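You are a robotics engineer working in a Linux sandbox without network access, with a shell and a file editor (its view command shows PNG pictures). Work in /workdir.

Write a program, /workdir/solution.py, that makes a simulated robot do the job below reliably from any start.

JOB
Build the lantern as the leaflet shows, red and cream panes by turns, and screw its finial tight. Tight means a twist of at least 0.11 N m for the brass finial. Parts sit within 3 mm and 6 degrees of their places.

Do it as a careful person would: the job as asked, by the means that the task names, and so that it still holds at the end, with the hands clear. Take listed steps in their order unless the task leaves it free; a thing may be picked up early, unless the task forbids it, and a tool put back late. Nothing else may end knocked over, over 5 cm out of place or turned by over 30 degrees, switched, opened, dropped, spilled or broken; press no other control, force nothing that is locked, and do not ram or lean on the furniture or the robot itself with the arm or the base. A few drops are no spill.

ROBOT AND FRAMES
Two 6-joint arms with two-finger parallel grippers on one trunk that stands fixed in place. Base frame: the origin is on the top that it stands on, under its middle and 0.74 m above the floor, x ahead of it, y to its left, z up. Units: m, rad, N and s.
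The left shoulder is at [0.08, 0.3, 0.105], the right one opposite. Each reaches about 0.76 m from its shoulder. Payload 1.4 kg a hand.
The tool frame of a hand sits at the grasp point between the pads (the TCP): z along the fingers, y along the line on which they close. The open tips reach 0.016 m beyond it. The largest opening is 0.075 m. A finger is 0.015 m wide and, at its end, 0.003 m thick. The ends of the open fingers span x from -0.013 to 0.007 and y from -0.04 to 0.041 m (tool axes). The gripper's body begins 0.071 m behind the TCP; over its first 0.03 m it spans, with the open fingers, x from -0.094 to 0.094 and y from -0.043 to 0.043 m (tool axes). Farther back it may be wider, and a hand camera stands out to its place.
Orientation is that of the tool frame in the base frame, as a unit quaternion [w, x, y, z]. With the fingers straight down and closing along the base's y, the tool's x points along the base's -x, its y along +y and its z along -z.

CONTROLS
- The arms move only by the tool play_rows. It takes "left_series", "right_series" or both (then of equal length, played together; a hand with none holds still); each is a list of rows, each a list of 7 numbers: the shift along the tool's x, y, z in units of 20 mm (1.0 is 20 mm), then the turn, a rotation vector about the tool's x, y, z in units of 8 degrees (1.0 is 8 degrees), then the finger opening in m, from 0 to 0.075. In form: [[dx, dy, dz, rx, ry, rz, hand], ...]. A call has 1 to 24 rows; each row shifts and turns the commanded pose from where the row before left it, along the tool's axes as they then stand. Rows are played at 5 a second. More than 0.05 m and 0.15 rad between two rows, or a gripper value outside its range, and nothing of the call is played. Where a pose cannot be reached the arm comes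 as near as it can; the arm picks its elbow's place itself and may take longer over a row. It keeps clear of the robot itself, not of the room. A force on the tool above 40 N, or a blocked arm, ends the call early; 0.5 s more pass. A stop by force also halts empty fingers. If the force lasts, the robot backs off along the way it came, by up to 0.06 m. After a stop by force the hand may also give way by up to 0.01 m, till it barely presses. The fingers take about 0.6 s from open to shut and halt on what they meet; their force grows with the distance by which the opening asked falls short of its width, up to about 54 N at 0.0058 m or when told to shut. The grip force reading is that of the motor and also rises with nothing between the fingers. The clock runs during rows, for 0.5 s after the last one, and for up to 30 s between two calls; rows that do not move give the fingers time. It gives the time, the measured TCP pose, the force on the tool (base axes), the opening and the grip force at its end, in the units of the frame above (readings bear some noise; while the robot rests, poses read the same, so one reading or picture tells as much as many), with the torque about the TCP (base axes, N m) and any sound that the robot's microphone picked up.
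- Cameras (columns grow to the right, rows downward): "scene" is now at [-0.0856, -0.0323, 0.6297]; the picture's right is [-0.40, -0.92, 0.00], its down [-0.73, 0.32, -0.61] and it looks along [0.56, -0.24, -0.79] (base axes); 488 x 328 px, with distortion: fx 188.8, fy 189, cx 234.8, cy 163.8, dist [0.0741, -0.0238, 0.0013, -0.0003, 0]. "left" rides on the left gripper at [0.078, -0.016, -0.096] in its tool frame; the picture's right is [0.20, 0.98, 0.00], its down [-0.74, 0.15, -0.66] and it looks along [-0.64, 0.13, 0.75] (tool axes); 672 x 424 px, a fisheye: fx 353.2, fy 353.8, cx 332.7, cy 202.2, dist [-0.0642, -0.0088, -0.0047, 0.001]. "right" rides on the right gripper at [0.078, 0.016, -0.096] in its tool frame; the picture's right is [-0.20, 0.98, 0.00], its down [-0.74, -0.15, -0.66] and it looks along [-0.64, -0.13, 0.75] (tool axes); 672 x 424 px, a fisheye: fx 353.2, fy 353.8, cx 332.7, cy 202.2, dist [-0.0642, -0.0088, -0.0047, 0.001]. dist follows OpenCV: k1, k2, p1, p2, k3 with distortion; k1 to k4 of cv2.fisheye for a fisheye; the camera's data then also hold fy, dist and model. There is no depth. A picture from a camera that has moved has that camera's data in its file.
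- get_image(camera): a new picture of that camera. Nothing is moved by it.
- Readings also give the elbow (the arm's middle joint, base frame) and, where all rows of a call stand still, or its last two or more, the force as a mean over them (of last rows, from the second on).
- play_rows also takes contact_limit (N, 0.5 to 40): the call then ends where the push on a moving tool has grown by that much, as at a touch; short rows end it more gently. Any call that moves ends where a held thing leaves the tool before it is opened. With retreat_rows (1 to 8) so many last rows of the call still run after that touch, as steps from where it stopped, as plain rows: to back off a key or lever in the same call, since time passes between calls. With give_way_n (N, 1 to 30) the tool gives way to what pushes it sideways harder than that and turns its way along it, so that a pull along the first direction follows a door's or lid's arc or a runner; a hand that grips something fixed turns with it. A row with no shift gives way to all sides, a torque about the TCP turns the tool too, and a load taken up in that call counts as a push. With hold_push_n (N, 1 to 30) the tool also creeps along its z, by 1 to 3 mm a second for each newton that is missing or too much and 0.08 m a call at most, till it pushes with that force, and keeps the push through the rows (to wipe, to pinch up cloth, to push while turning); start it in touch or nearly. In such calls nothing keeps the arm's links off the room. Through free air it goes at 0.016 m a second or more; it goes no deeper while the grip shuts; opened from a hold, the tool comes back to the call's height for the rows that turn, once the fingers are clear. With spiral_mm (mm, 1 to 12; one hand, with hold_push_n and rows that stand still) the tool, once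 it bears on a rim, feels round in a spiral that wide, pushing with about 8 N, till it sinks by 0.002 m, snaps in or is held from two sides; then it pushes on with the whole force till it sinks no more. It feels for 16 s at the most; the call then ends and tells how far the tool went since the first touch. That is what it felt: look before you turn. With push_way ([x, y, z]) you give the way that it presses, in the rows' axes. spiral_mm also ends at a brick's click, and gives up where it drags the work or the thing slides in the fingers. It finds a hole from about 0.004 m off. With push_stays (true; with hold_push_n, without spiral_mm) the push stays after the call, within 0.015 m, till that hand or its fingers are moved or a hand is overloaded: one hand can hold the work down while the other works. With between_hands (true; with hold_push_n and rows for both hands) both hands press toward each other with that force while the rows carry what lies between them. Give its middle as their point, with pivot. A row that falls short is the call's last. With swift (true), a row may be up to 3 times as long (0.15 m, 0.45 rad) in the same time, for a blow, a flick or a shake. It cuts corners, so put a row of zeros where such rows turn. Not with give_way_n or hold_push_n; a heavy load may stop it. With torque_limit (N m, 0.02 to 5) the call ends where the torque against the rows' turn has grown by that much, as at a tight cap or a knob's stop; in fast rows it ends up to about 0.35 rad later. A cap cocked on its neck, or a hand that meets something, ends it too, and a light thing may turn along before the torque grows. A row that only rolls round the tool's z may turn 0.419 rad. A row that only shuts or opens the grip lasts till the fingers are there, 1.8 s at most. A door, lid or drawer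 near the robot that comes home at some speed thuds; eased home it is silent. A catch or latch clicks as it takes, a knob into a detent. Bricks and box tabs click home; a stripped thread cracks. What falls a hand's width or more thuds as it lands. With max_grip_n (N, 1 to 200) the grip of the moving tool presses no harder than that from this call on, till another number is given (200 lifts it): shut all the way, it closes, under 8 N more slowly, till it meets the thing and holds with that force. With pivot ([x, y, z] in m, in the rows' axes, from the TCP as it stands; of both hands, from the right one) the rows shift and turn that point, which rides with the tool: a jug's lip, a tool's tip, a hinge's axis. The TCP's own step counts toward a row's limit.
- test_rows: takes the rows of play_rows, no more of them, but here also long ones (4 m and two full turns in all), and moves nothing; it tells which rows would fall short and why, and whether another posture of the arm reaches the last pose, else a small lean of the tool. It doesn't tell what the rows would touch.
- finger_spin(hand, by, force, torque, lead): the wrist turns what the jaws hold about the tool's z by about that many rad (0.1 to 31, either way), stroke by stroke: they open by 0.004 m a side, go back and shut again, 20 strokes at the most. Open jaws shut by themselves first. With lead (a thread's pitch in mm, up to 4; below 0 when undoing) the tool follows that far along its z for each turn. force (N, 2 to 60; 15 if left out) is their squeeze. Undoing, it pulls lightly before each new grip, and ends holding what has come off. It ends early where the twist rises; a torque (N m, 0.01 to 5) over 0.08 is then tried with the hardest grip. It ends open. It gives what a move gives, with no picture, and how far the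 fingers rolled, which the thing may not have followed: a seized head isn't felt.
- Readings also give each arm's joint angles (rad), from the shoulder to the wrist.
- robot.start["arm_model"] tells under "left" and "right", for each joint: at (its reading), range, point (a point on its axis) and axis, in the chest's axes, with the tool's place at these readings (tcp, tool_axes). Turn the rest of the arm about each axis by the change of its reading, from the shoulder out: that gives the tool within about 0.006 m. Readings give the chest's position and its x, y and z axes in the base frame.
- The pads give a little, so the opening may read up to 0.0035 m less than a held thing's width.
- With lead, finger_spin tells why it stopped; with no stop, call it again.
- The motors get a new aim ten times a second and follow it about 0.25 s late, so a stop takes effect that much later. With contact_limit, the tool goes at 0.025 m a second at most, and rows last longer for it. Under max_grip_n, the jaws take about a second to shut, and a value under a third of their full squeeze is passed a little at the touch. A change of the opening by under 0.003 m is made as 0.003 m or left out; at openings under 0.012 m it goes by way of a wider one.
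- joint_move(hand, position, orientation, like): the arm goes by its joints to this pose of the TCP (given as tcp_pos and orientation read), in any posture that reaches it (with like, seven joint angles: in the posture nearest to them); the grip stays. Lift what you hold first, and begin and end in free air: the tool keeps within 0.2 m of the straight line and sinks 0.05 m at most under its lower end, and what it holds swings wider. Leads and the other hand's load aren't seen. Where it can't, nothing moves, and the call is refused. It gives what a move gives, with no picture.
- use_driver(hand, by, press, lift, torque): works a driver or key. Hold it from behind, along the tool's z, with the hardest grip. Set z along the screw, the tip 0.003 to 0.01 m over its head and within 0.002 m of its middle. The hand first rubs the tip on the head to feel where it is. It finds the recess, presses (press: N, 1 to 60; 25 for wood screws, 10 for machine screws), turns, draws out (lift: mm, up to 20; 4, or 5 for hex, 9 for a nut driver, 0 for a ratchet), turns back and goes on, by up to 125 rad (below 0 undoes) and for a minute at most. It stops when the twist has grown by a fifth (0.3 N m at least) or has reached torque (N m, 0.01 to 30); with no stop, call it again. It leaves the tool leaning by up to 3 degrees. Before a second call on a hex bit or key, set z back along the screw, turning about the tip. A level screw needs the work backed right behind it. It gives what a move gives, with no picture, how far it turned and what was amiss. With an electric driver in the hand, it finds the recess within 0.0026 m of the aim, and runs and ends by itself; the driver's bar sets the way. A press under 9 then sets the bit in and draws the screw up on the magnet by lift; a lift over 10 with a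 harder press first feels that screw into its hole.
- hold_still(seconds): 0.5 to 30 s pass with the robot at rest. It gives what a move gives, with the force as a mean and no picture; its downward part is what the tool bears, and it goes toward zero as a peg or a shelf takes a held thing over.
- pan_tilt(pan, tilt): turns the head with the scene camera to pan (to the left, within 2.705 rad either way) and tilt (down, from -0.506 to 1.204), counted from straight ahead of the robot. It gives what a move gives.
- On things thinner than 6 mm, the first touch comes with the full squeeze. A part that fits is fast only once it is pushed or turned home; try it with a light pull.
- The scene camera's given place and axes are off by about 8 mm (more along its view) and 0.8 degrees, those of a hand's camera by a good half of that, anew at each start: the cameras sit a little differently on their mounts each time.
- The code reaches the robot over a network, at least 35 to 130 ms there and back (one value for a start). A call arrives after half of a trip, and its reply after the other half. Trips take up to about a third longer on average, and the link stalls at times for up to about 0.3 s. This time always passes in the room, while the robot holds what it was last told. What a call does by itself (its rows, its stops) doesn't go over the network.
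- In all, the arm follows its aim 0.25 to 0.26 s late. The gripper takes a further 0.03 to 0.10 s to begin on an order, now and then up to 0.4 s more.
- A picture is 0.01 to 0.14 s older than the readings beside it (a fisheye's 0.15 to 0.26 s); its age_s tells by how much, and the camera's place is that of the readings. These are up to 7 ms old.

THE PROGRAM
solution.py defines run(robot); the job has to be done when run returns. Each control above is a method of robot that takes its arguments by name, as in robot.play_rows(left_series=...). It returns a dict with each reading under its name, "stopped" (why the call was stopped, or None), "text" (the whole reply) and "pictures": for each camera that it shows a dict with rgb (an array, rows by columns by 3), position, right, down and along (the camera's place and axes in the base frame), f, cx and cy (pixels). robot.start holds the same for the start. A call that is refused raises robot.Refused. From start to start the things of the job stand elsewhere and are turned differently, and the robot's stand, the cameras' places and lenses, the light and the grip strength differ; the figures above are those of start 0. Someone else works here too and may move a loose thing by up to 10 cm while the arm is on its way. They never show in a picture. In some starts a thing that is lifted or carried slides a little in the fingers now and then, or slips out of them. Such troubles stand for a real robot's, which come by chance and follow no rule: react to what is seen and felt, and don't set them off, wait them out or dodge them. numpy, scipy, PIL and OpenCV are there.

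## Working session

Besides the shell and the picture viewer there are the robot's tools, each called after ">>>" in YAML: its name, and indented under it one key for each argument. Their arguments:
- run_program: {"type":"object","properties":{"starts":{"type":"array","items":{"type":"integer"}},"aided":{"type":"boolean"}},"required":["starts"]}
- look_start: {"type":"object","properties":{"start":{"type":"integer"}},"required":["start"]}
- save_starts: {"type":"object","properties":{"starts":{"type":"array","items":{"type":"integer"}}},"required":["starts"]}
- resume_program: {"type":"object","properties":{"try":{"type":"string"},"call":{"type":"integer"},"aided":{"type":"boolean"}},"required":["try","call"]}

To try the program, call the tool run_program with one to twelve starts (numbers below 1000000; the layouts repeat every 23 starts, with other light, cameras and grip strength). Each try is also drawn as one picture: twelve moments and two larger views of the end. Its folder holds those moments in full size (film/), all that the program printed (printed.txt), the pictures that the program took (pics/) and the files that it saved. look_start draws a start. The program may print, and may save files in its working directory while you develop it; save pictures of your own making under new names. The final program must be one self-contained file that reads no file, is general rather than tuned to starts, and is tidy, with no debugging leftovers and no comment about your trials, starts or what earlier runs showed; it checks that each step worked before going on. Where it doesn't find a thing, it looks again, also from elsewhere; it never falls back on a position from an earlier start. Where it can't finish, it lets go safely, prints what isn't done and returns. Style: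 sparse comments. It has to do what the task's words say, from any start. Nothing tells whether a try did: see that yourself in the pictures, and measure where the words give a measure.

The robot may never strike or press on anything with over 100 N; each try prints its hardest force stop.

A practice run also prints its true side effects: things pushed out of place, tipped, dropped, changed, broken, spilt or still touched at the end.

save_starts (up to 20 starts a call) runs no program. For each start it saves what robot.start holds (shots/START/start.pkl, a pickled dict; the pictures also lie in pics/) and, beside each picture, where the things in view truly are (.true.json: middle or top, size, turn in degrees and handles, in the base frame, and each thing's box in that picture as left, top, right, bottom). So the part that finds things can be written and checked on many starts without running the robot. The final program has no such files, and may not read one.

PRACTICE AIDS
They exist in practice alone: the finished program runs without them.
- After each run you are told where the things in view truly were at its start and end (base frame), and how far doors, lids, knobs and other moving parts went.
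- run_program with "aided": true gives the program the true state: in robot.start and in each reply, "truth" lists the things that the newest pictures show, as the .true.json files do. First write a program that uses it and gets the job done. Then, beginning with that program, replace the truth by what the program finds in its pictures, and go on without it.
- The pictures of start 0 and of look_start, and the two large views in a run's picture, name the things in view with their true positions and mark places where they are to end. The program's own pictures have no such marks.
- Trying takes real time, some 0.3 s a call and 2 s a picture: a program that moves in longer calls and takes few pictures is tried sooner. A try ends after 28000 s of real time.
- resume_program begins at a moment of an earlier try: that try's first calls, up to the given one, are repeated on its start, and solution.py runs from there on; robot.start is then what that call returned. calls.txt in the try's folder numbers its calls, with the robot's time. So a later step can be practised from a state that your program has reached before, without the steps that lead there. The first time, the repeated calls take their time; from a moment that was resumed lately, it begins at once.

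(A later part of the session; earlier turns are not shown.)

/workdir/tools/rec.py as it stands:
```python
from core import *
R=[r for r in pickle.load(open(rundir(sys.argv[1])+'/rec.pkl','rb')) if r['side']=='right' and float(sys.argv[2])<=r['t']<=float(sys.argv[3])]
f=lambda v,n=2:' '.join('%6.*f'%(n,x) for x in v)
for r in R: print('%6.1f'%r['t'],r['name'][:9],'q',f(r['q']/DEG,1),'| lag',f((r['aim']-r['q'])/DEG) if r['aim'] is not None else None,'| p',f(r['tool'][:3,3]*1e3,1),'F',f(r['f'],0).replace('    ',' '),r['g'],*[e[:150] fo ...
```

View /workdir/start0/pics/000_scene.png

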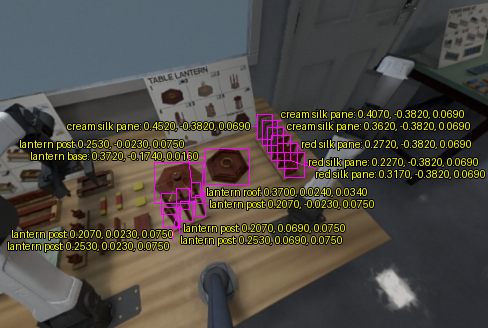

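View /workdir/runs/018_start0/film.png

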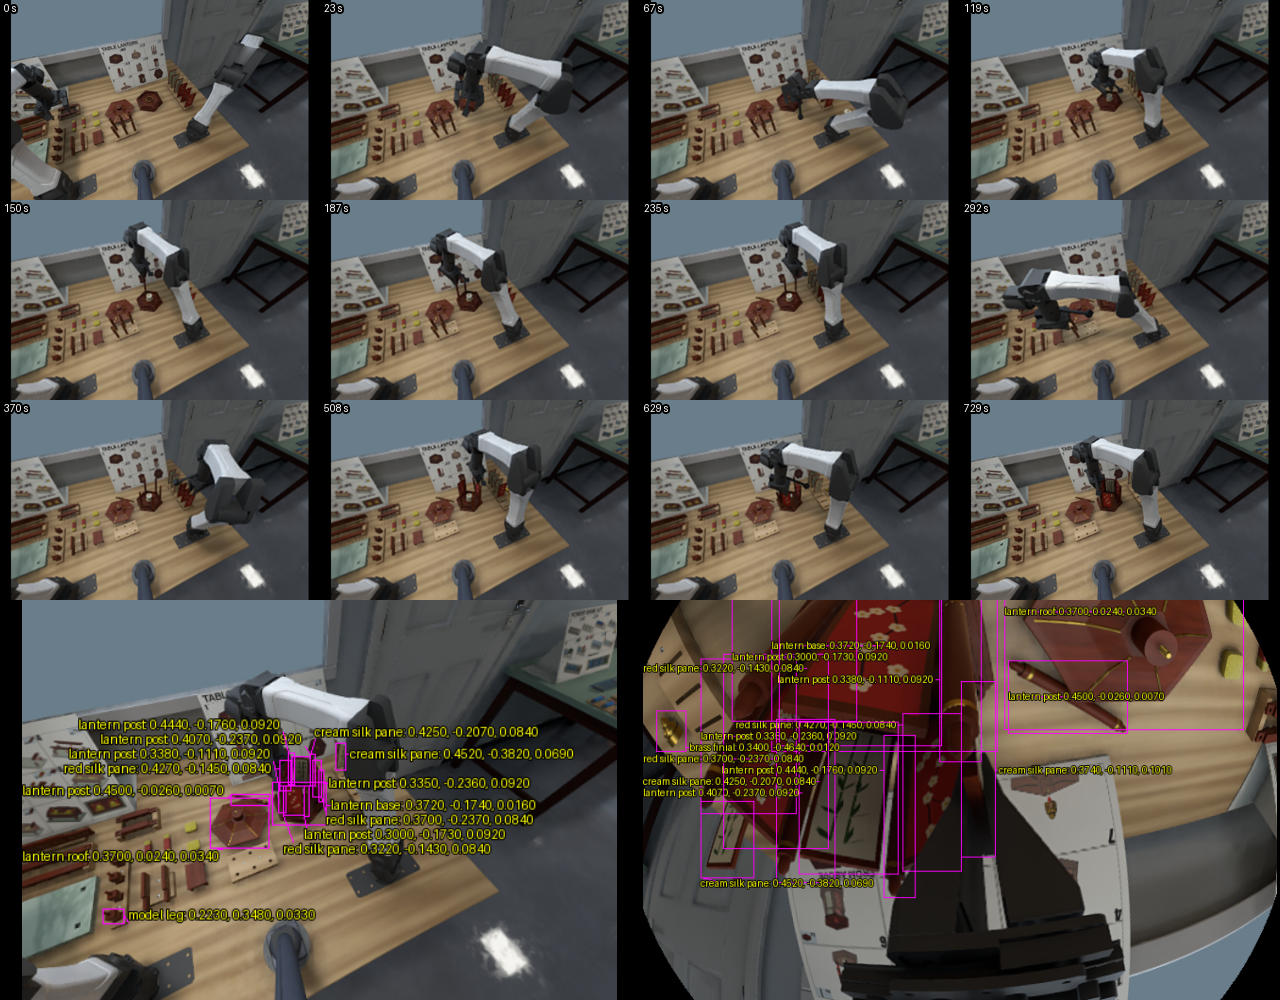

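```bash
cd /workdir; cat runs/018_start0/printed.txt | cut -c1-200
```

```text
base radius 0.32363326482417926
TAKE candle cost 0.07 tilt 8 h 0.040 t 72.7
  look 18 [ 1.1  1.   0.1 -0.1 -0.1 -0. ] 0.81 112 true-est [-0.5 -0.3 -2. ] tilt 0/0.4
  look 19 [-0.3 -0.2 -0.8 -0.2 -0.  -1.3] 0.83 111 true-est [-0.1 -0.2 -1.2] tilt 0/0.6
  at [-1.1  0.9 -1.1  0.   0.9 -1.3] width 0.0367 15.8 True
  in hand 20 [ 2.1 -1.2  0.1 -0.2 -0.1 -0. ] 0.68 73 true-est [ 1.4 -0.4 -0.6] tilt 0/0.4
  base 21 [ 0.5  0.7 -0.1  0.  -0.1 -0. ] 0.89 256
  in hand 21 [-0.1  0.  -0.1 -0.   0.1 -0. ] 0.77 73 true-est [-0.3 -0.6 -0.6] tilt 1/0.6
  base 22 [ 0.4 -0.5  0.9 -0.2 -0.  -0. ] 0.89 250
  in hand 22 [-0.1  0.  -0.1 -0.1  0.1 -0. ] 0.71 73 true-est [-0.1 -0.9 -0.9] tilt 1/0.1
  tap 0 [0. 0.] True land [-0.5 -0.3] sunk True at [-0.3  0.8] [-0.5  2.2 -0.5 -0.1] -0.5 5
  down [-0.5  0.2] [-0.4  0.2 -0.1 -0. ] [2.2 0.4 0.6]
  base 23 [-1.  -0.1 -0.1  0.1  0.1 -0.2] 0.88 270
  DONE 23 [-0.2  0.8  0.1 -0.1  0.  -0. ] 0.96 89 true-est [-0.9 -1.  -1.5] tilt 0/0.1
TAKE post cost 0.19 tilt 10 h 0.133 t 119.2
  look 24 [-1.1 -0.6 -0.8  0.4 -0.   0. ] 0.72 112 true-est [-0.8 -1.6  1. ] tilt 0/0.4
  look 25 [-0.3  0.3 -0.1 -0.3  0.2 -0. ] 0.65 110 true-est [-0.7 -2.2  1.1] tilt 0/0.1
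  at [ 1.3 -0.6  0.5 -0.2  0.7  0.1] width 0.0117 41.3 True
  in hand 26 [-0.5 -0.7  0.1 -0.2  0.3 -0. ] 0.69 85 true-est [-0.9 -2.3  1.9] tilt 0/0.1
  base 27 [ 1.5  0.7 -0.8 -0.1  0.   0.5] 0.93 124
  in hand 27 [-0.2  0.1  0.2  0.1  0.1  0. ] 0.76 85 true-est [-1.2 -1.   0.8] tilt 0/0.4
  base 28 [-0.5 -0.6  1.   0.2  0.1 -0.1] 0.91 116
  in hand 28 [-0.2  0.2  0.3  0.2  0.1  0. ] 0.75 85 true-est [-0.8  0.   0.6] tilt 1/0.5
  tap 0 [0. 0.] True land [0.4 0.6] sunk True at [-0.4  0.7] [ 2.  -2.1  0.2  0.2] -1.4 10
  down [0.1 0.7] [-0.2  0.  -0.1  0.2] [4.8 1.6 3.1]
  base 29 [ 0.1  0.2 -0.8 -0.  -0.1 -0.1] 0.76 41
  DONE 29 [-0.4 -0.1  0.8 -0.1  0.1  0. ] 0.71 112 true-est [ 0.1 -0.1 -0.5] tilt 0/0.0
TAKE post cost 0.10 tilt 10 h 0.133 t 159.0
  look 30 [-2.5 -0.1 -0.4  0.6  0.  -0. ] 0.56 112 true-est [ 0.8 -0.4 -0. ] tilt 0/0.6
  look 31 [ 0.3  0.1  0.  -0.3  0.1 -0. ] 0.73 112 true-est [ 0.4 -0.9 -0.1] tilt 0/0.3
  at [ 0.3 -0.1 -1.   0.   0.2 -0.1] width 0.0117 44.1 True
  in hand 32 [-0.7 -0.9 -0.1 -0.4  0.   0. ] 0.59 88 true-est [ 0.1 -0.2  0.1] tilt 0/0.3
  base 33 [-0.5 -0.5 -0.2 -0.   0.1 -0.1] 0.9 129
  in hand 33 [-0.   0.3  0.3  0.3 -0.1  0. ] 0.88 88 true-est [-0.8  0.1 -0.3] tilt 0/0.3
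  base 34 [ 0.   0.5  0.4 -0.  -0.  -0. ] 0.92 132
  in hand 34 [-0.2  0.5  0.4  0.4  0.   0. ] 0.86 88 true-est [-0.6  0.4 -0.2] tilt 1/0.5
  tap 0 [0. 0.] False land [-0.3 -7.2] sunk True at [ -0.6 -12.2] [ 4.  -2.1  0.9  0. ] -1.9 29
  down [ -1.7 -12.1] [ 0.5 -0.1 -0.1  0.1] [3.8 1.7 2.5]
  base 35 [-0.8 -0.4 -0.3  0.2 -0.  -0.1] 0.91 46
  DONE 35 [ 0.9 -1.8 -0.1  0.5  0.3  0. ] 0.03 80 no truth
TAKE post cost 0.01 tilt 10 h 0.133 t 213.8
  look 36 [-1.  -0.9 -0.8  0.2  0.  -0. ] 0.65 112 true-est [-1.2 -1.6  0.2] tilt 0/0.2
  look 37 [-0.7  0.4  0.7  0.1  0.  -0. ] 0.75 112 true-est [-0.6 -1.9 -0.5] tilt 0/0.3
  at [ 1.6 -1.1  2.7 -0.1  1.4  0.3] width 0.0117 43.7 True
  in hand 38 [-0.3 -0.4 -0.2 -0.1  0.4 -0. ] 0.81 84 true-est [-0.5 -1.6 -0.3] tilt 0/0.3
  base 39 [ 1.1  0.2 -0.1 -0.   0.1  0.2] 0.91 152
  in hand 39 [-0.1 -0.1  0.5  0.1 -0.   0. ] 0.82 84 true-est [-0.1  0.1 -0. ] tilt 1/0.7
  base 40 [-0.1 -0.7  1.5 -0.1 -0.1 -0.1] 0.91 149
  in hand 40 [-0.2 -0.2  0.6  0.1 -0.1  0. ] 0.75 84 true-est [-0.1 -0.3  0.5] tilt 1/0.7
  tap 0 [0. 0.] True land [0.2 0.1] sunk True at [0.  1.6] [ 0.5 -2.6  0.7 -0.1] -1.9 9
  down [1.  0.6] [-0.3 -0.1  0.1 -0. ] [3.8 0.1 1.8]
  base 41 [-0.1 -0.1 -1.4  0.   0.1 -0. ] 0.9 131
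  DONE 41 [ 0.   1.2 -0.1  0.6 -0.1 -0. ] 0.74 112 true-est [-0.2  0.2 -0.6] tilt 0/0.1
TAKE post cost 0.04 tilt 10 h 0.133 t 251.8
  look 42 [-1.8 -0.4 -0.7  0.4 -0.   0. ] 0.85 112 true-est [ 0.6 -1.2  0. ] tilt 0/0.4
  look 43 [ 0.2 -0.7 -0.1 -0.4  0.1  0. ] 0.82 112 true-est [ 0.3 -1.   0.2] tilt 0/0.1
  at [ 1.4  0.9  2.  -0.3  1.2  0.1] width 0.0117 44.1 True
  in hand 44 [-1.4  0.7  0.4  0.1  0.1  0. ] 0.66 86 true-est [-0.7 -0.9  0.3] tilt 0/0.3
  base 45 [-0.9  0.2 -0.5 -0.  -0.2  0. ] 0.9 198
  in hand 45 [-0.1 -0.   0.2  0.1  0.   0. ] 0.63 86 true-est [-1.2 -0.2 -0.2] tilt 0/0.2
  base 46 [ 1.   0.5  0.9  0.  -0.1  0.2] 0.85 201
  in hand 46 [-0.3 -0.1  0.2  0.   0.1  0. ] 0.71 85 true-est [ 0.  -0.4 -0.4] tilt 0/0.3
  tap 0 [0. 0.] True land [ 0.4 -0.7] sunk True at [-0.2  0.8] [ 1.8 -2.5  1.  -0. ] -1.0 9
  down [0.2 0.4] [-0.3 -0.3  0.   0.2] [2.4 1.7 1.2]
  base 47 [-0.3  0.3 -0.8  0.1  0.  -0.2] 0.84 183
  DONE 47 [ 0.2  0.5 -0.   0.6 -0.4 -0. ] 0.54 112 true-est [-0.8 -1.1 -0.7] tilt 0/0.2
TAKE post cost 0.07 tilt 10 h 0.133 t 286.9
  look 48 [-1.3 -0.5 -0.4  0.4 -0.  -0. ] 0.71 112 true-est [-1.  -1.  -0.7] tilt 0/0.4
  look 49 [-0.8  0.3  0.4 -0.1  0.1 -0. ] 0.79 112 true-est [-0.3 -1.5 -1.1] tilt 0/0.3
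  at [-0.7 -0.4 -0.6 -0.   0.1 -0.2] width 0.0117 41.7 True
  in hand 50 [-0.2 -0.7 -0.6 -0.4  0.1 -0. ] 0.71 87 true-est [-1.  -1.7 -1.2] tilt 0/0.2
  base 51 [-0.2 -0.1  1.  -0.   0.3  0.2] 0.88 256
  in hand 51 [-0.3 -0.5  0.5 -0.1  0.1  0. ] 0.49 86 true-est [-0.9 -0.6  1.1] tilt 0/0.4
  base 52 [ 0.1  0.1 -0.6  0.1 -0.   0.1] 0.83 257
  in hand 52 [-0.5 -0.5  0.5 -0.   0.2  0. ] 0.47 86 true-est [-1.4 -0.   1.2] tilt 0/0.3
  tap 0 [0. 0.] True land [-0.1 -0.5] sunk True at [-0.6  0.3] [ 3.9 -2.5  0.7 -0.5] -1.1 7
  down [-0.4 -1.4] [ 0.8 -0.   0.  -0.2] [1.9 0.3 0.9]
  base 53 [-0.1 -0.7  0.3  0.  -0.  -0.2] 0.8 224
  DONE 53 [ 0.8  0.2 -0.   0.5 -0.1 -0. ] 0.45 112 true-est [ 0.5 -0.5 -0.5] tilt 1/0.2
TAKE post cost 0.08 tilt 10 h 0.133 t 322.7
  look 54 [-0.6 -0.6 -0.   0.4 -0.3 -0. ] 0.78 118 true-est [-0.7 -1.3 -0.4] tilt 0/0.5
  look 55 [-0.4 -0.4  0.6  0.   0.1 -0. ] 0.79 117 true-est [-0.5 -0.9 -0.9] tilt 0/0.4
  at [-1.6 -0.1 -1.5  0.   1.4 -0.1] width 0.0117 40.7 True
  in hand 56 [-0.1  0.  -0.1 -0.1 -0.1 -0. ] 0.78 91 true-est [ 0.4 -0.5 -1.1] tilt 0/0.3
  base 57 [ 0.2  0.  -0.2 -0.3 -0.1  0.1] 0.79 242
  in hand 57 [ 0.2 -0.3 -0.  -0.2 -0.  -0. ] 0.54 91 true-est [ 0.3 -0.1 -1.2] tilt 1/0.4
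  base 58 [ 0.1  0.4  0.5  0.1 -0.1  0. ] 0.76 239
  in hand 58 [ 0.4 -0.  -0.3 -0.1 -0.1  0. ] 0.51 91 true-est [ 0.1 -0.2 -1. ] tilt 1/0.2
  tap 0 [0. 0.] True land [0.1 0.3] sunk True at [-0.4  1.1] [ 3.2 -2.5  1.4 -0.2] -2.2 12
  down [-0.6  0.8] [ 1.9  0.  -0.  -0.2] [2.9 1.1 0.6]
  base 59 [ 0.3  0.3 -1.1  0.1  0.   0. ] 0.75 251
  DONE 59 [ 0.7 -0.3 -0.2  0.1  0.   0. ] 0.43 118 true-est [-0.1 -0.6 -0.6] tilt 1/0.2
TAKE pane cost 1.45 tilt 10 h 0.116 t 363.7
  look 60 [ 0.  -0.6  0.5 -0.  -0.2  0.2] 0.77 86 true-est [-0.8 -0.1 -1.7] tilt 0/0.2
  look 61 [-0.3  0.6  0.4 -0.   0.1 -0. ] 0.65 86 true-est [-0.6 -0.7 -2.1] tilt 0/0.1
  at [-0.6 -0.4  0.7  0.2  0.3  0.3] width 0.0042 53.6 True
  in hand 62 [ 0.3  0.6 -0.2  0.2  0.1 -0.7] 0.67 69 true-est [-0.4 -1.  -1.7] tilt 0/0.2
  base 63 [-1.7 -2.1  0.1 -0.3  0.2 -0.2] 0.91 177
  in hand 63 [-0.3 -2.5  0.3 -0.8  0.1  0. ] 0.75 69 true-est [-0.1 -2.8 -2.1] tilt 2/1.7
  base 64 [ 0.2  2.   1.2  0.1  0.  -0. ] 0.95 135
  in hand 64 [-0.2 -0.3  0.1 -0.1  0.2  0.6] 0.63 46 true-est [ 0.1 -1.9 -1.9] tilt 1/0.7
  tap 0 [0. 0.] False land [ 3.2 -0.6] sunk False at [ 5.9 -0.6] [11.   0.8  0.5 -0.4] 1.9 29
  tap 1 [0. 0.] True land [-0.2 -0.2] sunk False at [-1.2  0.2] [11.6  0.4  1.  -0.3] 1.1 5
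  tap 2 [0.4 0.6] True land [0.5 0.5] sunk False at [0.4 0.5] [10.9  0.4  1.  -0.2] 1.5 6
  tap 3 [-0.6  1. ] False land [3.4 0.2] sunk False at [ 5.1 -0.4] [11.1  0.4  0.6 -0.3] 2.3 17
  tap 4 [-0.6  1. ] True land [-0.7  1.1] sunk True at [1.1 1.8] [ 4.8  0.7  1.7 -0.2] -0.5 12
  down [2.1 1.3] [ 0.1  0.   0.1 -0.2] [3.8 1.8 2.1]
  base 65 [ 1.  -1.1 -0.1 -0.1 -0.2  0. ] 0.93 138
  DONE 65 [ 0.8 -0.2  0.1 -0.  -1.5 -0.2] 0.6 40 true-est [-0.7 -1.6 -1.7] tilt 1/0.2
TAKE pane cost 0.30 tilt 10 h 0.122 t 469.4
  look 66 [ 0.4 -2.3  0.5  0.  -0.2  0.1] 0.62 86 true-est [-0.3  0.9 -0.5] tilt 0/0.2
  look 67 [-0.4  1.9  0.3 -0.1  0.1  0.1] 0.69 86 true-est [-0.1 -1.  -0.7] tilt 0/0.1
  at [-1.7  1.1  0.   0.2  0.3  0.2] width 0.0042 54.0 True
  in hand 68 [ 0.6  2.2 -0.4  0.6  0.2 -0.9] 0.69 74 true-est [ 1.2 -0.6 -0.2] tilt 1/0.3
  base 69 [ 0.6  0.5 -0.1  0.2 -0.   0.1] 0.93 96
  in hand 69 [-0.1 -3.4  0.5 -1.  -0.   0.1] 0.74 73 true-est [ 2.6 -0.4 -0.8] tilt 1/0.2
  base 70 [-0.2  0.2 -0.  -0.   0.1  0.2] 0.91 104
  in hand 70 [ 0.7 -0.   0.  -0.  -0.3  0.1] 0.57 7 true-est [ 2.4 -0.9 -0.9] tilt 1/0.1
  tap 0 [0. 0.] True land [ 0.1 -0.1] sunk False at [-0.   0.4] [11.3  1.   0.2  0.2] 1.5 11
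  tap 1 [-0.6  0.2] True land [-0.5  0.6] sunk False at [-0.  1.] [11.3  1.1  0.2  0.2] 1.8 7
  tap 2 [0.8 0.2] True land [0.9 0.2] sunk False at [ 1.7 -0. ] [11.5  1.1  0.1 -0.1] 1.5 12
  tap 3 [-0.2 -1.4] True land [-0.  -1.2] sunk False at [ 0.1 -0.5] [11.4  1.2  0.2 -0.3] 2.7 10
  tap 4 [0.2 1.6] True land [0.2 1.7] sunk True at [0.1 4.3] [ 3.7  2.6  0.4 -0.2] -1.2 10
  down [-0.9  3.5] [ 1.9 -0.   0.  -0.2] [3.5 0.9 0.5]
  base 71 [-0.7  0.1 -0.5  0.1  0.  -0.1] 0.96 93
  DONE 71 [ 0.6  1.4 -0.2 -0.  -0.2 -0.1] 0.6 40 true-est [-0.3 -0.6 -1.4] tilt 0/0.1
TAKE pane cost 0.35 tilt 10 h 0.122 t 544.6
  look 72 [ 0.7 -1.7  0.5  0.  -0.3  0.3] 0.63 86 true-est [-1.2  0.9 -1.1] tilt 0/0.3
  look 73 [-0.7  0.5  0.9 -0.1  0.2  0.1] 0.68 88 true-est [-0.7  0.3 -2. ] tilt 0/0.1
  at [-0.1  1.3  0.6  0.3  0.4  0.3] width 0.0042 53.6 True
  in hand 74 [ 0.4  2.4 -0.4  0.7  0.3 -0.8] 0.66 73 true-est [ 0.3  0.7 -2. ] tilt 1/0.2
  base 75 [-1.6 -0.2 -0.5  0.   0.1 -0.3] 0.84 135
  in hand 75 [-0.3 -2.7  0.4 -0.9  0.  -0. ] 0.73 71 true-est [ 0.1  0.2 -1. ] tilt 1/0.5
  base 76 [ 1.7  0.7  1.4 -0.  -0.1  0.1] 0.9 117
  in hand 76 [ 0. -0.  0. -0. -0.  0.] 0.5 2 true-est [ 1.   0.9 -0.8] tilt 1/0.4
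  tap 0 [0. 0.] True land [0.1 0.5] sunk False at [0.1 0.6] [11.2  0.9 -0.3 -0.1] 1.6 10
  tap 1 [-0.2 -0.8] True land [-0.3 -0.7] sunk False at [-0.2 -0.3] [11.5  1.  -0.6 -0.2] 1.7 11
  tap 2 [ 0.6 -0.6] True land [ 0.7 -0.2] sunk False at [ 1.8 -0.5] [11.3  1.4 -0.7  0.2] 1.9 10
  tap 3 [-0.6  1. ] True land [-0.7  1.4] sunk False at [-0.6  1.3] [11.   1.2 -0.6 -0.2] 2.1 9
  tap 4 [ 0.2 -1.6] True land [ 0.4 -1.2] sunk False at [ 0.9 -0.8] [11.2  1.5 -0.7  0.2] 2.2 11
  tap 5 [0.4 1.6] True land [0.2 1.8] sunk True at [0.4 3.8] [ 4.5  2.1 -0.8 -0.1] -0.7 11
  down [0.5 2.8] [0.5 0.1 0.  0. ] [2.6 1.8 1.3]
  base 77 [ 0.   0.  -0.5  0.1  0.1 -0.1] 0.87 112
  DONE 77 [ 4.8 -1.   0.3 -0.  -1.8  0.6] 0.14 70 true-est [ 2.8 -1.8 -1.7] tilt 4/0.2
TAKE pane cost 0.47 tilt 10 h 0.122 t 639.5
  look 78 [ 0.5 -1.5 -0.1  0.  -0.3  0.6] 0.76 86 true-est [-1.5  1.4 -0.1] tilt 0/0.3
  look 79 [-0.5 -1.4  0.  -0.   0.2  0.2] 0.65 86 true-est [-1.2  2.8 -0.1] tilt 0/0.1
  at [ 1.2  0.1 -1.  -0.   0.3  0.3] width 0.0042 53.9 True
  in hand 80 [ 0.4  1.8 -0.5  0.6 -0.2 -0.3] 0.67 73 true-est [-0.5  3.5 -0.3] tilt 0/0.3
  base 81 [ 0.1 -0.8 -0.1 -0.2  0.   0.3] 0.76 68
  in hand 81 [-0.1 -0.1 -0.3  0.2 -0.2 -0.7] 0.66 73 true-est [-0.3 -2.2  0. ] tilt 1/0.1
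  base 82 [ 0.5  0.3 -0.2  0.  -0.   0.1] 0.92 50
  in hand 82 [ 0.1 -0.   0.  -0.  -0.   0. ] 0.5 2 true-est [-0.5 -1.1 -1.1] tilt 1/0.3
  tap 0 [0. 0.] True land [-0.   0.4] sunk False at [-0.5  0.1] [10.8  0.8 -0.8 -0.4] 1.7 11
  tap 1 [ 0. -1.] True land [-0.2 -1.2] sunk True at [1.  0.8] [ 1.   1.7 -1.6 -0.2] -2.4 7
  down [0.1 0.7] [-0.1  0.1  0.  -0.1] [3.1 0.9 1.9]
  base 83 [-0.4  0.8 -0.5  0.1 -0.  -0. ] 0.96 49
  DONE 83 [ 3.2  0.   0.1 -0.  -1.4 -0.9] 0.36 50 true-est [-0.2 -0.4 -1.4] tilt 0/0.1
TAKE pane cost 0.43 tilt 10 h 0.122 t 692.2
  look 84 [ 0.1 -0.8 -0.5 -0.  -0.1  0.4] 0.76 86 true-est [-1.4  1.3 -0.5] tilt 0/0.1
  look 85 [-0.1 -2.1  0.3 -0.  -0.2  0.3] 0.65 86 true-est [-1.1  3.4 -0.8] tilt 0/0.3
  at [ 1.6 -0.1  1.   1.4  0.6  0.5] width 0.0042 54.0 True
  in hand 86 [ 0.2  5.7 -1.1  2.   0.7 -0.7] 0.59 73 true-est [-0.1  3.4  0.5] tilt 1/0.2
  base 87 [ 0.4 -0.3  0.5 -0.1  0.  -0.1] 0.3 37
  in hand 87 [-2.6 -4.2  0.9 -1.4  0.1 -5.1] 0.54 84 true-est [ 0.1 -0.7  1.2] tilt 2/0.4
  base 88 [ 0.2 -0.9  1.5 -0.1  0.  -0.2] 0.55 44
TROUBLE base moved
```

```bash
cd /workdir/tools; python3 rec.py 18 170 206 | cut -c1-200; echo; python3 rec.py 18 388 450 | cut -c1-200; sed -n 60,75p ../runs/018_start0/calls.txt | cut -c1-250
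```

```text
 171.1 take post q   57.3   13.2   86.4   68.1   86.2  -14.8 | lag   0.11   1.02  -0.24   0.43   0.00   0.00 | p  239.3  -24.3  134.7 F  -1  -1   0 0.0117
 173.9 take post q   57.1   14.0   81.1   72.8   86.2  -14.8 | lag   0.12   0.68  -0.53   0.35  -0.01   0.00 | p  239.7  -23.8  153.5 F  -2  -3  -3 0.0117
 177.3 put post q   28.1   29.6   54.2   83.2   89.1    2.4 | lag   0.15   0.86  -0.27   0.46   0.85   1.05 | p  398.2 -115.6  175.7 F  -2  -2  -2 0.0117
 178.7 put post q   28.4   29.1   56.7   81.9   89.2    2.6 | lag   0.47  -2.00   1.53  -1.60   0.79   0.88 | p  396.0 -116.3  168.7 F   5   2   2 0.0117
 179.6 put post q   28.6   28.9   57.1   81.1   89.1    2.6 | lag   0.44   1.23  -0.62  -1.16   0.10   0.00 | p  397.0 -114.2  168.4 F  -3  -2  -1 0.0117
 180.4 put post q   28.3   28.9   56.9   81.3   89.1    2.5 | lag  -0.10  -0.19   0.81  -0.23  -0.02   0.06 | p  397.1 -114.6  169.3 F   0   0   1 0.0117
 181.2 put post q   28.3   29.1   56.9   81.2   89.0    2.5 | lag   0.00   0.83  -0.23   0.11   0.10   0.00 | p  397.5 -114.1  167.8 F  -4  -2  -3 0.0117
 182.0 put post q   28.0   29.2   56.8   81.3   89.0    2.5 | lag  -0.10  -0.30   0.75  -0.11  -0.02   0.00 | p  398.5 -115.7  167.6 F  -0   0  -0 0.0117
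 182.8 put post q   28.2   29.2   56.8   81.3   89.0    2.5 | lag   0.25  -0.19   0.91   0.00  -0.02   0.00 | p  398.4 -115.5  167.6 F   0  -0  -0 0.0117
 183.6 put post q   28.3   29.2   56.7   81.3   89.0    2.5 | lag   0.29  -0.19   1.13   0.00  -0.02   0.00 | p  398.4 -115.3  167.8 F   2   1   1 0.0117
 184.4 put post q   28.4   29.2   57.6   81.3   89.0    2.5 | lag   0.30  -0.19   0.46   0.00  -0.02   0.00 | p  396.0 -115.8  164.4 F   3   2   3 0.0117
 185.2 put post q   28.3   29.1   57.6   81.4   89.1    2.5 | lag   0.11  -1.47  -0.22  -1.02  -0.13   0.00 | p  395.7 -116.4  165.1 F  -1  -1  -2 0.0117
 186.1 put post q   28.4   29.1   57.5   81.4   89.1    2.5 | lag   0.26  -1.78  -0.17  -1.42  -0.02   0.00 | p  395.8 -116.2  165.3 F  -0  -0  -2 0.0117
 186.9 put post q   28.4   29.1   57.5   81.2   89.1    2.5 | lag   0.36  -2.06  -0.22  -1.56  -0.02   0.00 | p  396.5 -115.8  165.3 F   0   0  -2 0.0117
 187.7 put post q   28.4   29.0   57.4   80.7   89.1    2.5 | lag   0.46  -2.23  -0.11  -1.30  -0.02   0.00 | p  398.4 -114.8  166.4 F   2  -1  -2 0.0117
 188.5 put post q   28.5   28.8   57.3   80.7   89.0    2.5 | lag   0.50  -2.40   0.90   0.00   0.10   0.00 | p  398.2 -114.1  168.0 F   1   0  -0 0.0117
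 189.3 put post q   28.4   28.5   57.4   80.7   89.0    2.5 | lag   0.06  -2.27   1.18   0.00  -0.02   0.00 | p  397.6 -114.5  169.7 F   2   1   1 0.0117
 190.2 put post q   28.3   28.5   57.6   80.6   89.0    2.5 | lag   0.11  -0.19   1.32   0.06  -0.02   0.00 | p  397.5 -114.8  169.1 F   0   0   0 0.0117
 191.3 put post q   28.3   28.5   57.6   80.7   89.0    2.5 | lag   0.11  -0.19   1.32   0.00  -0.02   0.00 | p  397.4 -114.9  169.1 F  -0  -0   0 0.0117
 192.3 put post q   28.2   28.6   57.7   81.0   89.0    2.5 | lag   0.11   0.89  -0.34   0.44  -0.02   0.00 | p  396.2 -115.7  167.9 F  -4  -3  -2 0.0117
 193.1 put post q   28.4   28.6   56.2   81.3   89.0    2.5 | lag   0.13  -0.19   0.39  -0.29  -0.02   0.00 | p  398.6 -114.0  174.0 F  -4  -1  -3 0.0117
 193.9 put post q   28.3   29.4   56.0   81.9   89.0    2.5 | lag   0.11   0.73   0.00   0.44  -0.02   0.00 | p  398.0 -114.5  169.8 F  -5  -2  -3 0.0117
 194.9 put post q   28.2   30.1   55.3   82.8   89.0    2.5 | lag   0.11   0.40   0.46  -0.19  -0.02   0.00 | p  397.1 -115.2  168.3 F  -4  -2  -2 0.0117
 195.8 put post q   28.3   30.6   53.9   82.9   89.0    2.5 | lag   0.24   0.60   0.11  -0.11  -0.02   0.00 | p  400.5 -113.1  170.6 F  -4  -3  -2 0.0117
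 196.7 put post q   28.2   31.2   53.7   83.7   89.0    2.5 | lag   0.11   0.55   0.01   0.17  -0.02   0.00 | p  398.9 -114.2  167.6 F  -4  -2  -3 0.0117
 197.5 put post q   28.3   31.2   52.2   83.9   89.0    2.5 | lag   0.24  -0.19   0.39  -0.17  -0.02   0.00 | p  401.7 -112.5  173.6 F  -2  -2  -2 0.0117
 198.3 put post q   28.2   31.2   52.2   84.1   89.0    2.5 | lag   0.11   1.51  -0.22   0.86  -0.02   0.00 | p  400.9 -113.1  173.6 F  -2  -1  -2 0.0117
 199.1 put post q   28.2   32.5   52.3   84.8   89.0    2.5 | lag   0.00   0.92  -0.34   0.53  -0.02   0.00 | p  399.5 -113.9  165.2 F  -4  -2  -3 0.0117
 199.9 put post q   28.4   32.5   50.9   85.0   89.0    2.5 | lag   0.13  -1.36   0.18  -0.23  -0.02   0.00 | p  401.9 -112.2  170.9 F  -1  -1  -2 0.0117
 200.9 put post q   28.4   33.1   50.4   85.1   89.0    2.5 | lag   0.00   0.59   0.24   0.85  -0.02   0.00 | p  403.4 -111.4  168.6 F  -4  -1  -3 0.0117
 201.8 put post q   28.3   33.7   49.6   85.1   89.0    2.5 | lag   0.11   0.41   0.59   1.34  -0.02   0.00 | p  406.0 -110.2  168.1 F  -5  -3  -3 0.0117
 202.7 put post q   28.3   33.7   49.4   85.2   89.0    2.5 | lag   0.00  -0.19   0.01   2.09  -0.02   0.00 | p  406.1 -110.1  169.0 F  -1  -1  -2 0.0117
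 203.5 put post q   28.3   33.7   49.4   85.3   89.0    2.5 | lag   0.00   1.03  -0.22   2.58  -0.02   0.00 | p  405.7 -110.4  169.0 F  -1  -0  -1 0.0117
 204.5 put post q   28.3   35.1   48.6   84.9   89.0    2.5 | lag   0.00   0.60   0.59   0.40  -0.02   0.00 | p  410.3 -107.9  162.7 F  -1  -1   1 0.0117
 205.3 put post q   28.2   35.3   48.7   84.8   89.0    2.5 | lag   0.11   1.89  -0.33   0.11  -0.02   0.00 | p  410.7 -107.9  161.1 F  -1  -1  -1 0.0117

 390.6 put pane q   20.1    6.1   67.4   66.1   95.9   80.3 | lag   1.32  25.62  -9.84  19.45   3.55   4.32 | p  429.5 -136.1  293.9 F  -3  -0  -4 0.0042
 393.4 put pane q   21.9   31.1   58.2   84.9   98.6   85.8 | lag  -0.46   0.59  -0.67   0.66   0.86  -1.18 | p  430.6 -132.6  148.5 F  -4  -2  -2 0.0042
 395.4 put pane q   21.3   27.4   63.2   85.1   99.1   85.2 | lag  -0.37  -1.95   1.58  -1.09   0.77  -0.89 | p  413.6 -143.4  151.4 F   4   2   2 0.0042
 396.2 put pane q   21.2   27.4   63.5   85.3   99.0   85.2 | lag  -0.50   1.09  -0.52   0.54   0.05   0.00 | p  412.1 -144.5  150.2 F  -3  -0  -1 0.0042
 397.1 put pane q   20.9   27.6   63.2   85.4   98.9   85.2 | lag  -0.42   1.14  -0.89  -0.11   0.05   0.00 | p  413.2 -145.9  149.9 F  -4  -1  -2 0.0042
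 397.9 put pane q   21.0   28.1   62.4   85.5   98.8   85.2 | lag  -0.11   0.87  -0.31  -0.06   0.05   0.00 | p  415.6 -144.5  150.4 F  -4  -1  -3 0.0042
 398.8 put pane q   21.0   28.1   62.3   85.8   98.9   85.2 | lag  -0.38   1.03  -0.12   0.60  -0.18   0.00 | p  414.9 -145.0  150.9 F  -2  -1  -1 0.0042
 399.6 put pane q   21.0   28.4   62.4   85.9   98.8   85.2 | lag   0.00   0.89  -0.35   0.64   0.05   0.00 | p  414.4 -145.0  148.3 F  -3  -2  -2 0.0042
 400.4 put pane q   21.0   28.4   62.2   86.0   98.8   85.2 | lag  -0.38  -1.38  -0.06  -0.11  -0.07   0.00 | p  414.4 -145.0  149.0 F   0  -0  -1 0.0042
 401.2 put pane q   20.9   28.4   62.2   85.9   98.8   85.2 | lag  -0.38  -0.19  -0.23   0.11  -0.07   0.00 | p  414.8 -145.0  149.0 F  -3  -1  -2 0.0042
 402.0 put pane q   20.9   28.4   61.8   86.0   98.8   85.2 | lag  -0.48  -0.19   0.17   0.56  -0.07   0.00 | p  415.6 -144.6  150.7 F  -3   0  -2 0.0042
 402.8 put pane q   20.8   28.4   61.8   85.9   98.8   85.2 | lag  -0.47   1.01  -0.23   0.92  -0.07   0.00 | p  416.3 -145.2  150.7 F  -2  -0  -2 0.0042
 403.6 put pane q   20.9   28.8   61.7   86.0   98.7   85.2 | lag  -0.11   0.79  -0.12   1.10  -0.01   0.00 | p  416.5 -144.8  148.6 F  -4  -1  -3 0.0042
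 404.4 put pane q   20.9   28.8   61.5   86.1   98.6   85.2 | lag   0.00  -1.36  -0.00   1.28   0.05   0.00 | p  416.6 -144.4  149.6 F  -1  -1  -2 0.0042
 405.3 put pane q   20.9   28.8   61.5   86.1   98.7   85.2 | lag  -0.39  -0.19  -0.23   1.61  -0.18   0.00 | p  416.7 -144.7  149.6 F  -0  -0  -1 0.0042
 406.1 put pane q   20.8   28.9   61.5   86.1   98.7   85.2 | lag  -0.35  -0.25  -0.23   1.78  -0.07   0.00 | p  416.8 -144.8  149.2 F   2   1   1 0.0042
 406.9 put pane q   20.9   28.8   61.5   86.1   98.6   85.2 | lag  -0.11  -0.13  -0.23   1.78   0.05   0.00 | p  416.6 -144.4  149.6 F   1   0   0 0.0042
 407.9 put pane q   20.9   28.8   61.5   86.1   98.6   85.2 | lag  -0.11  -0.13  -0.23   1.78   0.05   0.00 | p  416.6 -144.4  149.6 F   2   0   0 0.0042
 408.9 put pane q   21.2   28.8   61.4   86.2   98.6   85.2 | lag   0.12  -1.38  -0.17   1.72  -0.07   0.00 | p  416.2 -143.6  149.8 F   3   1   0 0.0042
 409.7 put pane q   21.1   28.8   61.5   86.1   98.6   85.2 | lag   0.11  -0.19  -0.29   1.78  -0.07   0.00 | p  416.3 -143.7  149.6 F   2   0  -0 0.0042
 410.5 put pane q   21.1   28.8   61.5   86.2   98.6   85.2 | lag   0.00  -1.38  -0.23   1.72  -0.07   0.00 | p  416.1 -143.8  149.6 F   1   1  -2 0.0042
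 411.4 put pane q   21.1   28.6   61.4   86.1   98.6   85.2 | lag   0.00  -1.31  -0.17   1.78  -0.07   0.00 | p  416.2 -143.7  151.3 F   4   2   1 0.0042
 412.1 put pane q   21.1   28.5   61.5   86.1   98.6   85.2 | lag   0.00  -0.08  -0.29   1.78  -0.07   0.00 | p  416.0 -143.8  151.8 F   0  -0   0 0.0042
 412.9 put pane q   21.1   28.6   61.6   86.0   98.6   85.2 | lag   0.00   0.89  -0.35   1.89  -0.07   0.00 | p  416.1 -143.8  150.6 F  -0  -1  -1 0.0042
 413.9 put pane q   21.1   28.5   61.5   86.1   98.6   85.2 | lag   0.00  -0.08  -0.12   1.78  -0.07   0.00 | p  416.0 -143.8  151.8 F  -1  -0  -1 0.0042
 414.7 put pane q   21.1   28.6   61.6   86.0   98.6   85.2 | lag   0.00   0.89  -0.35   1.89  -0.07   0.00 | p  416.1 -143.8  150.6 F   0   1   0 0.0042
 415.5 put pane q   21.0   28.5   61.5   86.1   98.6   85.2 | lag   0.06  -0.08  -0.12   1.78  -0.07   0.00 | p  416.0 -143.9  151.8 F   1   1  -1 0.0042
 416.3 put pane q   21.1   28.6   61.6   86.0   98.6   85.2 | lag  -0.06   0.89  -0.35   1.89  -0.07   0.00 | p  416.1 -143.8  150.6 F  -0   0   0 0.0042
 417.1 put pane q   21.1   28.5   61.6   86.1   98.6   85.2 | lag   0.00  -0.08  -0.23   1.78  -0.07   0.00 | p  415.7 -143.9  151.4 F  -1  -0  -0 0.0042
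 417.9 put pane q   21.0   28.5   61.5   86.1   98.6   85.2 | lag   0.06  -0.19  -0.12   1.78  -0.07   0.00 | p  416.0 -143.9  151.8 F  -0   0  -0 0.0042
 418.9 put pane q   21.1   28.6   61.6   86.1   98.6   85.2 | lag  -0.06   0.89  -0.35   1.78  -0.07   0.00 | p  415.8 -143.9  150.6 F  -0   0   0 0.0042
 419.9 put pane q   21.1   28.5   61.6   86.1   98.6   85.2 | lag   0.00  -0.08  -0.23   1.78  -0.07   0.00 | p  415.7 -143.9  151.4 F   1   0  -1 0.0042
 420.7 put pane q   21.0   29.1   61.8   85.8   98.6   85.2 | lag   0.06   1.39  -0.46   0.34  -0.07   0.00 | p  416.7 -143.6  146.4 F  -4  -1  -0 0.0042
 421.5 put pane q   20.9   29.2   61.6   85.7   98.5   85.2 | lag   0.11   1.91  -0.00   0.06   0.05   0.00 | p  417.6 -143.1  146.5 F  -6  -2   1 0.0042
 422.3 put pane q   20.9   29.3   61.6   85.6   98.5   85.2 | lag   0.00   2.12  -0.23   0.11  -0.07   0.00 | p  418.1 -142.9  146.2 F  -5  -2   2 0.0042
 423.9 put pane q   21.5   27.4   63.2   85.3   99.1   85.6 | lag   0.40  -2.04   1.44  -0.99   0.73   0.58 | p  412.8 -144.2  151.4 F   3   0   1 0.0042
 425.0 put pane q   21.5   27.4   63.3   85.4   99.1   85.6 | lag   0.00  -0.19  -0.35   0.61  -0.06   0.00 | p  412.1 -144.5  151.0 F  -1   0  -2 0.0042
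 425.8 put pane q   21.5   28.0   63.4   85.6   99.0   85.6 | lag   0.00   1.37  -0.35  -0.17   0.05   0.00 | p  411.6 -144.4  146.5 F  -3  -2  -2 0.0042
 426.6 put pane q   21.4   28.1   63.3   85.6   99.0   85.6 | lag   0.06   1.94  -0.12   0.00  -0.06   0.00 | p  412.0 -144.3  146.6 F  -3  -2   0 0.0042
 427.4 put pane q   21.4   28.2   63.1   85.8   99.0   85.6 | lag   0.00   2.03  -0.00  -0.17  -0.06   0.00 | p  412.0 -144.3  146.7 F  -5  -2   1 0.0042
 429.0 put pane q   21.5   27.7   62.8   85.9   99.1   85.5 | lag   0.49  -2.24   1.70  -1.50   0.73  -0.81 | p  412.1 -144.5  151.2 F   3   1   2 0.0042
 429.8 put pane q   21.6   27.4   63.1   85.4   99.0   85.6 | lag   0.52   0.10  -0.52  -1.21   0.05  -0.11 | p  412.2 -143.3  151.9 F  -2  -1  -1 0.0042
 430.6 put pane q   21.3   27.4   63.1   85.5   99.0   85.6 | lag  -0.06   0.98   0.55  -0.06  -0.06   0.00 | p  412.2 -143.7  152.0 F  -1   1  -0 0.0042
 431.6 put pane q   21.3   28.3   63.0   85.6   99.0   85.6 | lag   0.00   1.09  -0.18  -0.11  -0.06   0.00 | p  412.8 -143.5  146.3 F  -4  -1  -1 0.0042
 432.4 put pane q   21.3   28.4   62.8   85.7   99.0   85.6 | lag   0.00   1.89  -0.00  -0.11  -0.06   0.00 | p  413.1 -143.4  146.5 F  -4  -2   1 0.0042
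 433.2 put pane q   21.3   28.5   62.8   85.7   99.0   85.6 | lag   0.00   2.10  -0.23   0.00  -0.06   0.00 | p  413.1 -143.4  146.1 F  -3  -2   2 0.0042
 434.8 put pane q   21.6   27.3   63.1   85.7   99.1   85.5 | lag   0.42  -2.11   1.83  -1.46   0.74  -0.77 | p  411.3 -143.9  152.7 F   3   2   1 0.0042
 435.8 put pane q   21.7   27.5   63.0   85.7   99.0   85.6 | lag   0.40   0.86  -0.18   0.00   0.05  -0.11 | p  411.3 -142.8  151.5 F  -4  -2  -2 0.0042
 436.6 put pane q   21.4   27.4   62.5   86.0   99.0   85.6 | lag  -0.11  -0.08   0.28   0.36  -0.06   0.00 | p  411.7 -143.1  154.3 F  -4  -2  -2 0.0042
 437.6 put pane q   21.4   27.8   62.0   86.0   99.0   85.6 | lag  -0.36   0.87   0.28   0.69  -0.06   0.00 | p  413.5 -142.3  153.9 F  -3  -2  -2 0.0042
 438.4 put pane q   21.3   28.2   61.7   86.0   99.0   85.6 | lag  -0.34   0.87   0.05   1.06  -0.06   0.00 | p  415.0 -142.5  152.6 F  -3  -2  -3 0.0042
 439.2 put pane q   21.3   28.2   61.6   86.0   99.0   85.6 | lag   0.00   1.13  -0.12   1.57  -0.06   0.00 | p  415.3 -142.4  153.0 F  -2  -0  -1 0.0042
 440.0 put pane q   21.3   28.2   61.7   86.0   99.0   85.5 | lag   0.00   1.44  -0.35   1.89  -0.06   0.11 | p  415.0 -142.5  152.6 F  -0  -0  -1 0.0042
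 440.8 put pane q   21.3   28.4   61.7   86.0   99.0   85.5 | lag   0.00   1.47  -0.23   1.89  -0.06   0.00 | p  415.2 -142.5  151.1 F  -3  -1  -1 0.0042
 441.6 put pane q   21.3   28.5   61.5   86.1   99.0   85.5 | lag   0.00  -0.25  -0.00   1.78  -0.06   0.00 | p  415.5 -142.4  151.7 F   1   1   1 0.0042
 442.4 put pane q   21.3   28.6   61.6   86.0   99.0   85.6 | lag   0.00   0.88  -0.35   1.89  -0.06  -0.11 | p  415.6 -142.3  150.5 F   1  -0   1 0.0042
 443.2 put pane q   21.4   28.5   61.6   86.1   99.0   85.6 | lag  -0.11  -0.08  -0.23   1.78  -0.06   0.00 | p  415.1 -142.3  151.2 F  -0  -2  -0 0.0042
 444.0 put pane q   21.3   28.5   61.6   86.1   99.0   85.5 | lag   0.11  -0.19  -0.23   1.78  -0.06   0.11 | p  415.2 -142.5  151.2 F   2   1   0 0.0042
 444.9 put pane q   21.3   28.5   61.6   86.1   99.0   85.5 | lag   0.00  -0.19  -0.23   1.78  -0.06   0.00 | p  415.2 -142.5  151.2 F   1   1  -0 0.0042
 445.7 put pane q   21.3   28.5   61.6   86.1   99.0   85.5 | lag   0.00  -0.19  -0.23   1.78  -0.06   0.00 | p  415.2 -142.5  151.2 F   1   0   0 0.0042
 446.5 put pane q   21.3   28.5   61.6   86.1   99.0   85.5 | lag   0.00  -0.19  -0.23   1.78  -0.06   0.00 | p  415.2 -142.5  151.2 F   2   1   0 0.0042
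 447.4 put pane q   21.3   28.8   61.8   85.7   99.0   85.6 | lag   0.00   1.67  -0.46   0.40  -0.06  -0.11 | p  416.2 -142.1  148.1 F  -2  -0   0 0.0042
 448.2 put pane q   21.3   29.1   61.8   85.7   99.0   85.5 | lag   0.00   1.74  -0.23   0.00  -0.06   0.11 | p  416.4 -142.0  146.3 F  -2  -1   2 0.0042
 449.0 put pane q   21.2   29.1   61.8   85.7   98.9   85.5 | lag   0.11   2.02  -0.23   0.00   0.05   0.00 | p  416.6 -142.5  146.3 F  -4  -1   2 0.0042
 449.9 put pane q   21.2   29.1   61.8   85.6   98.9   85.5 | lag   0.00   2.17  -0.23   0.11  -0.07   0.00 | p  417.0 -142.3  146.3 F  -3  -1   2 0.0042
60 112.0 s play_rows
61 115.0 s play_rows
62 116.8 s play_rows
63 119.2 s play_rows
64 119.3 s get_image
65 125.9 s play_rows
66 126.0 s get_image
67 128.0 s play_rows
68 129.0 s play_rows
69 129.8 s play_rows
70 130.8 s play_rows
71 130.9 s get_image
72 133.6 s play_rows
73 136.2 s play_rows
74 136.3 s get_image
75 141.6 s play_rows
```

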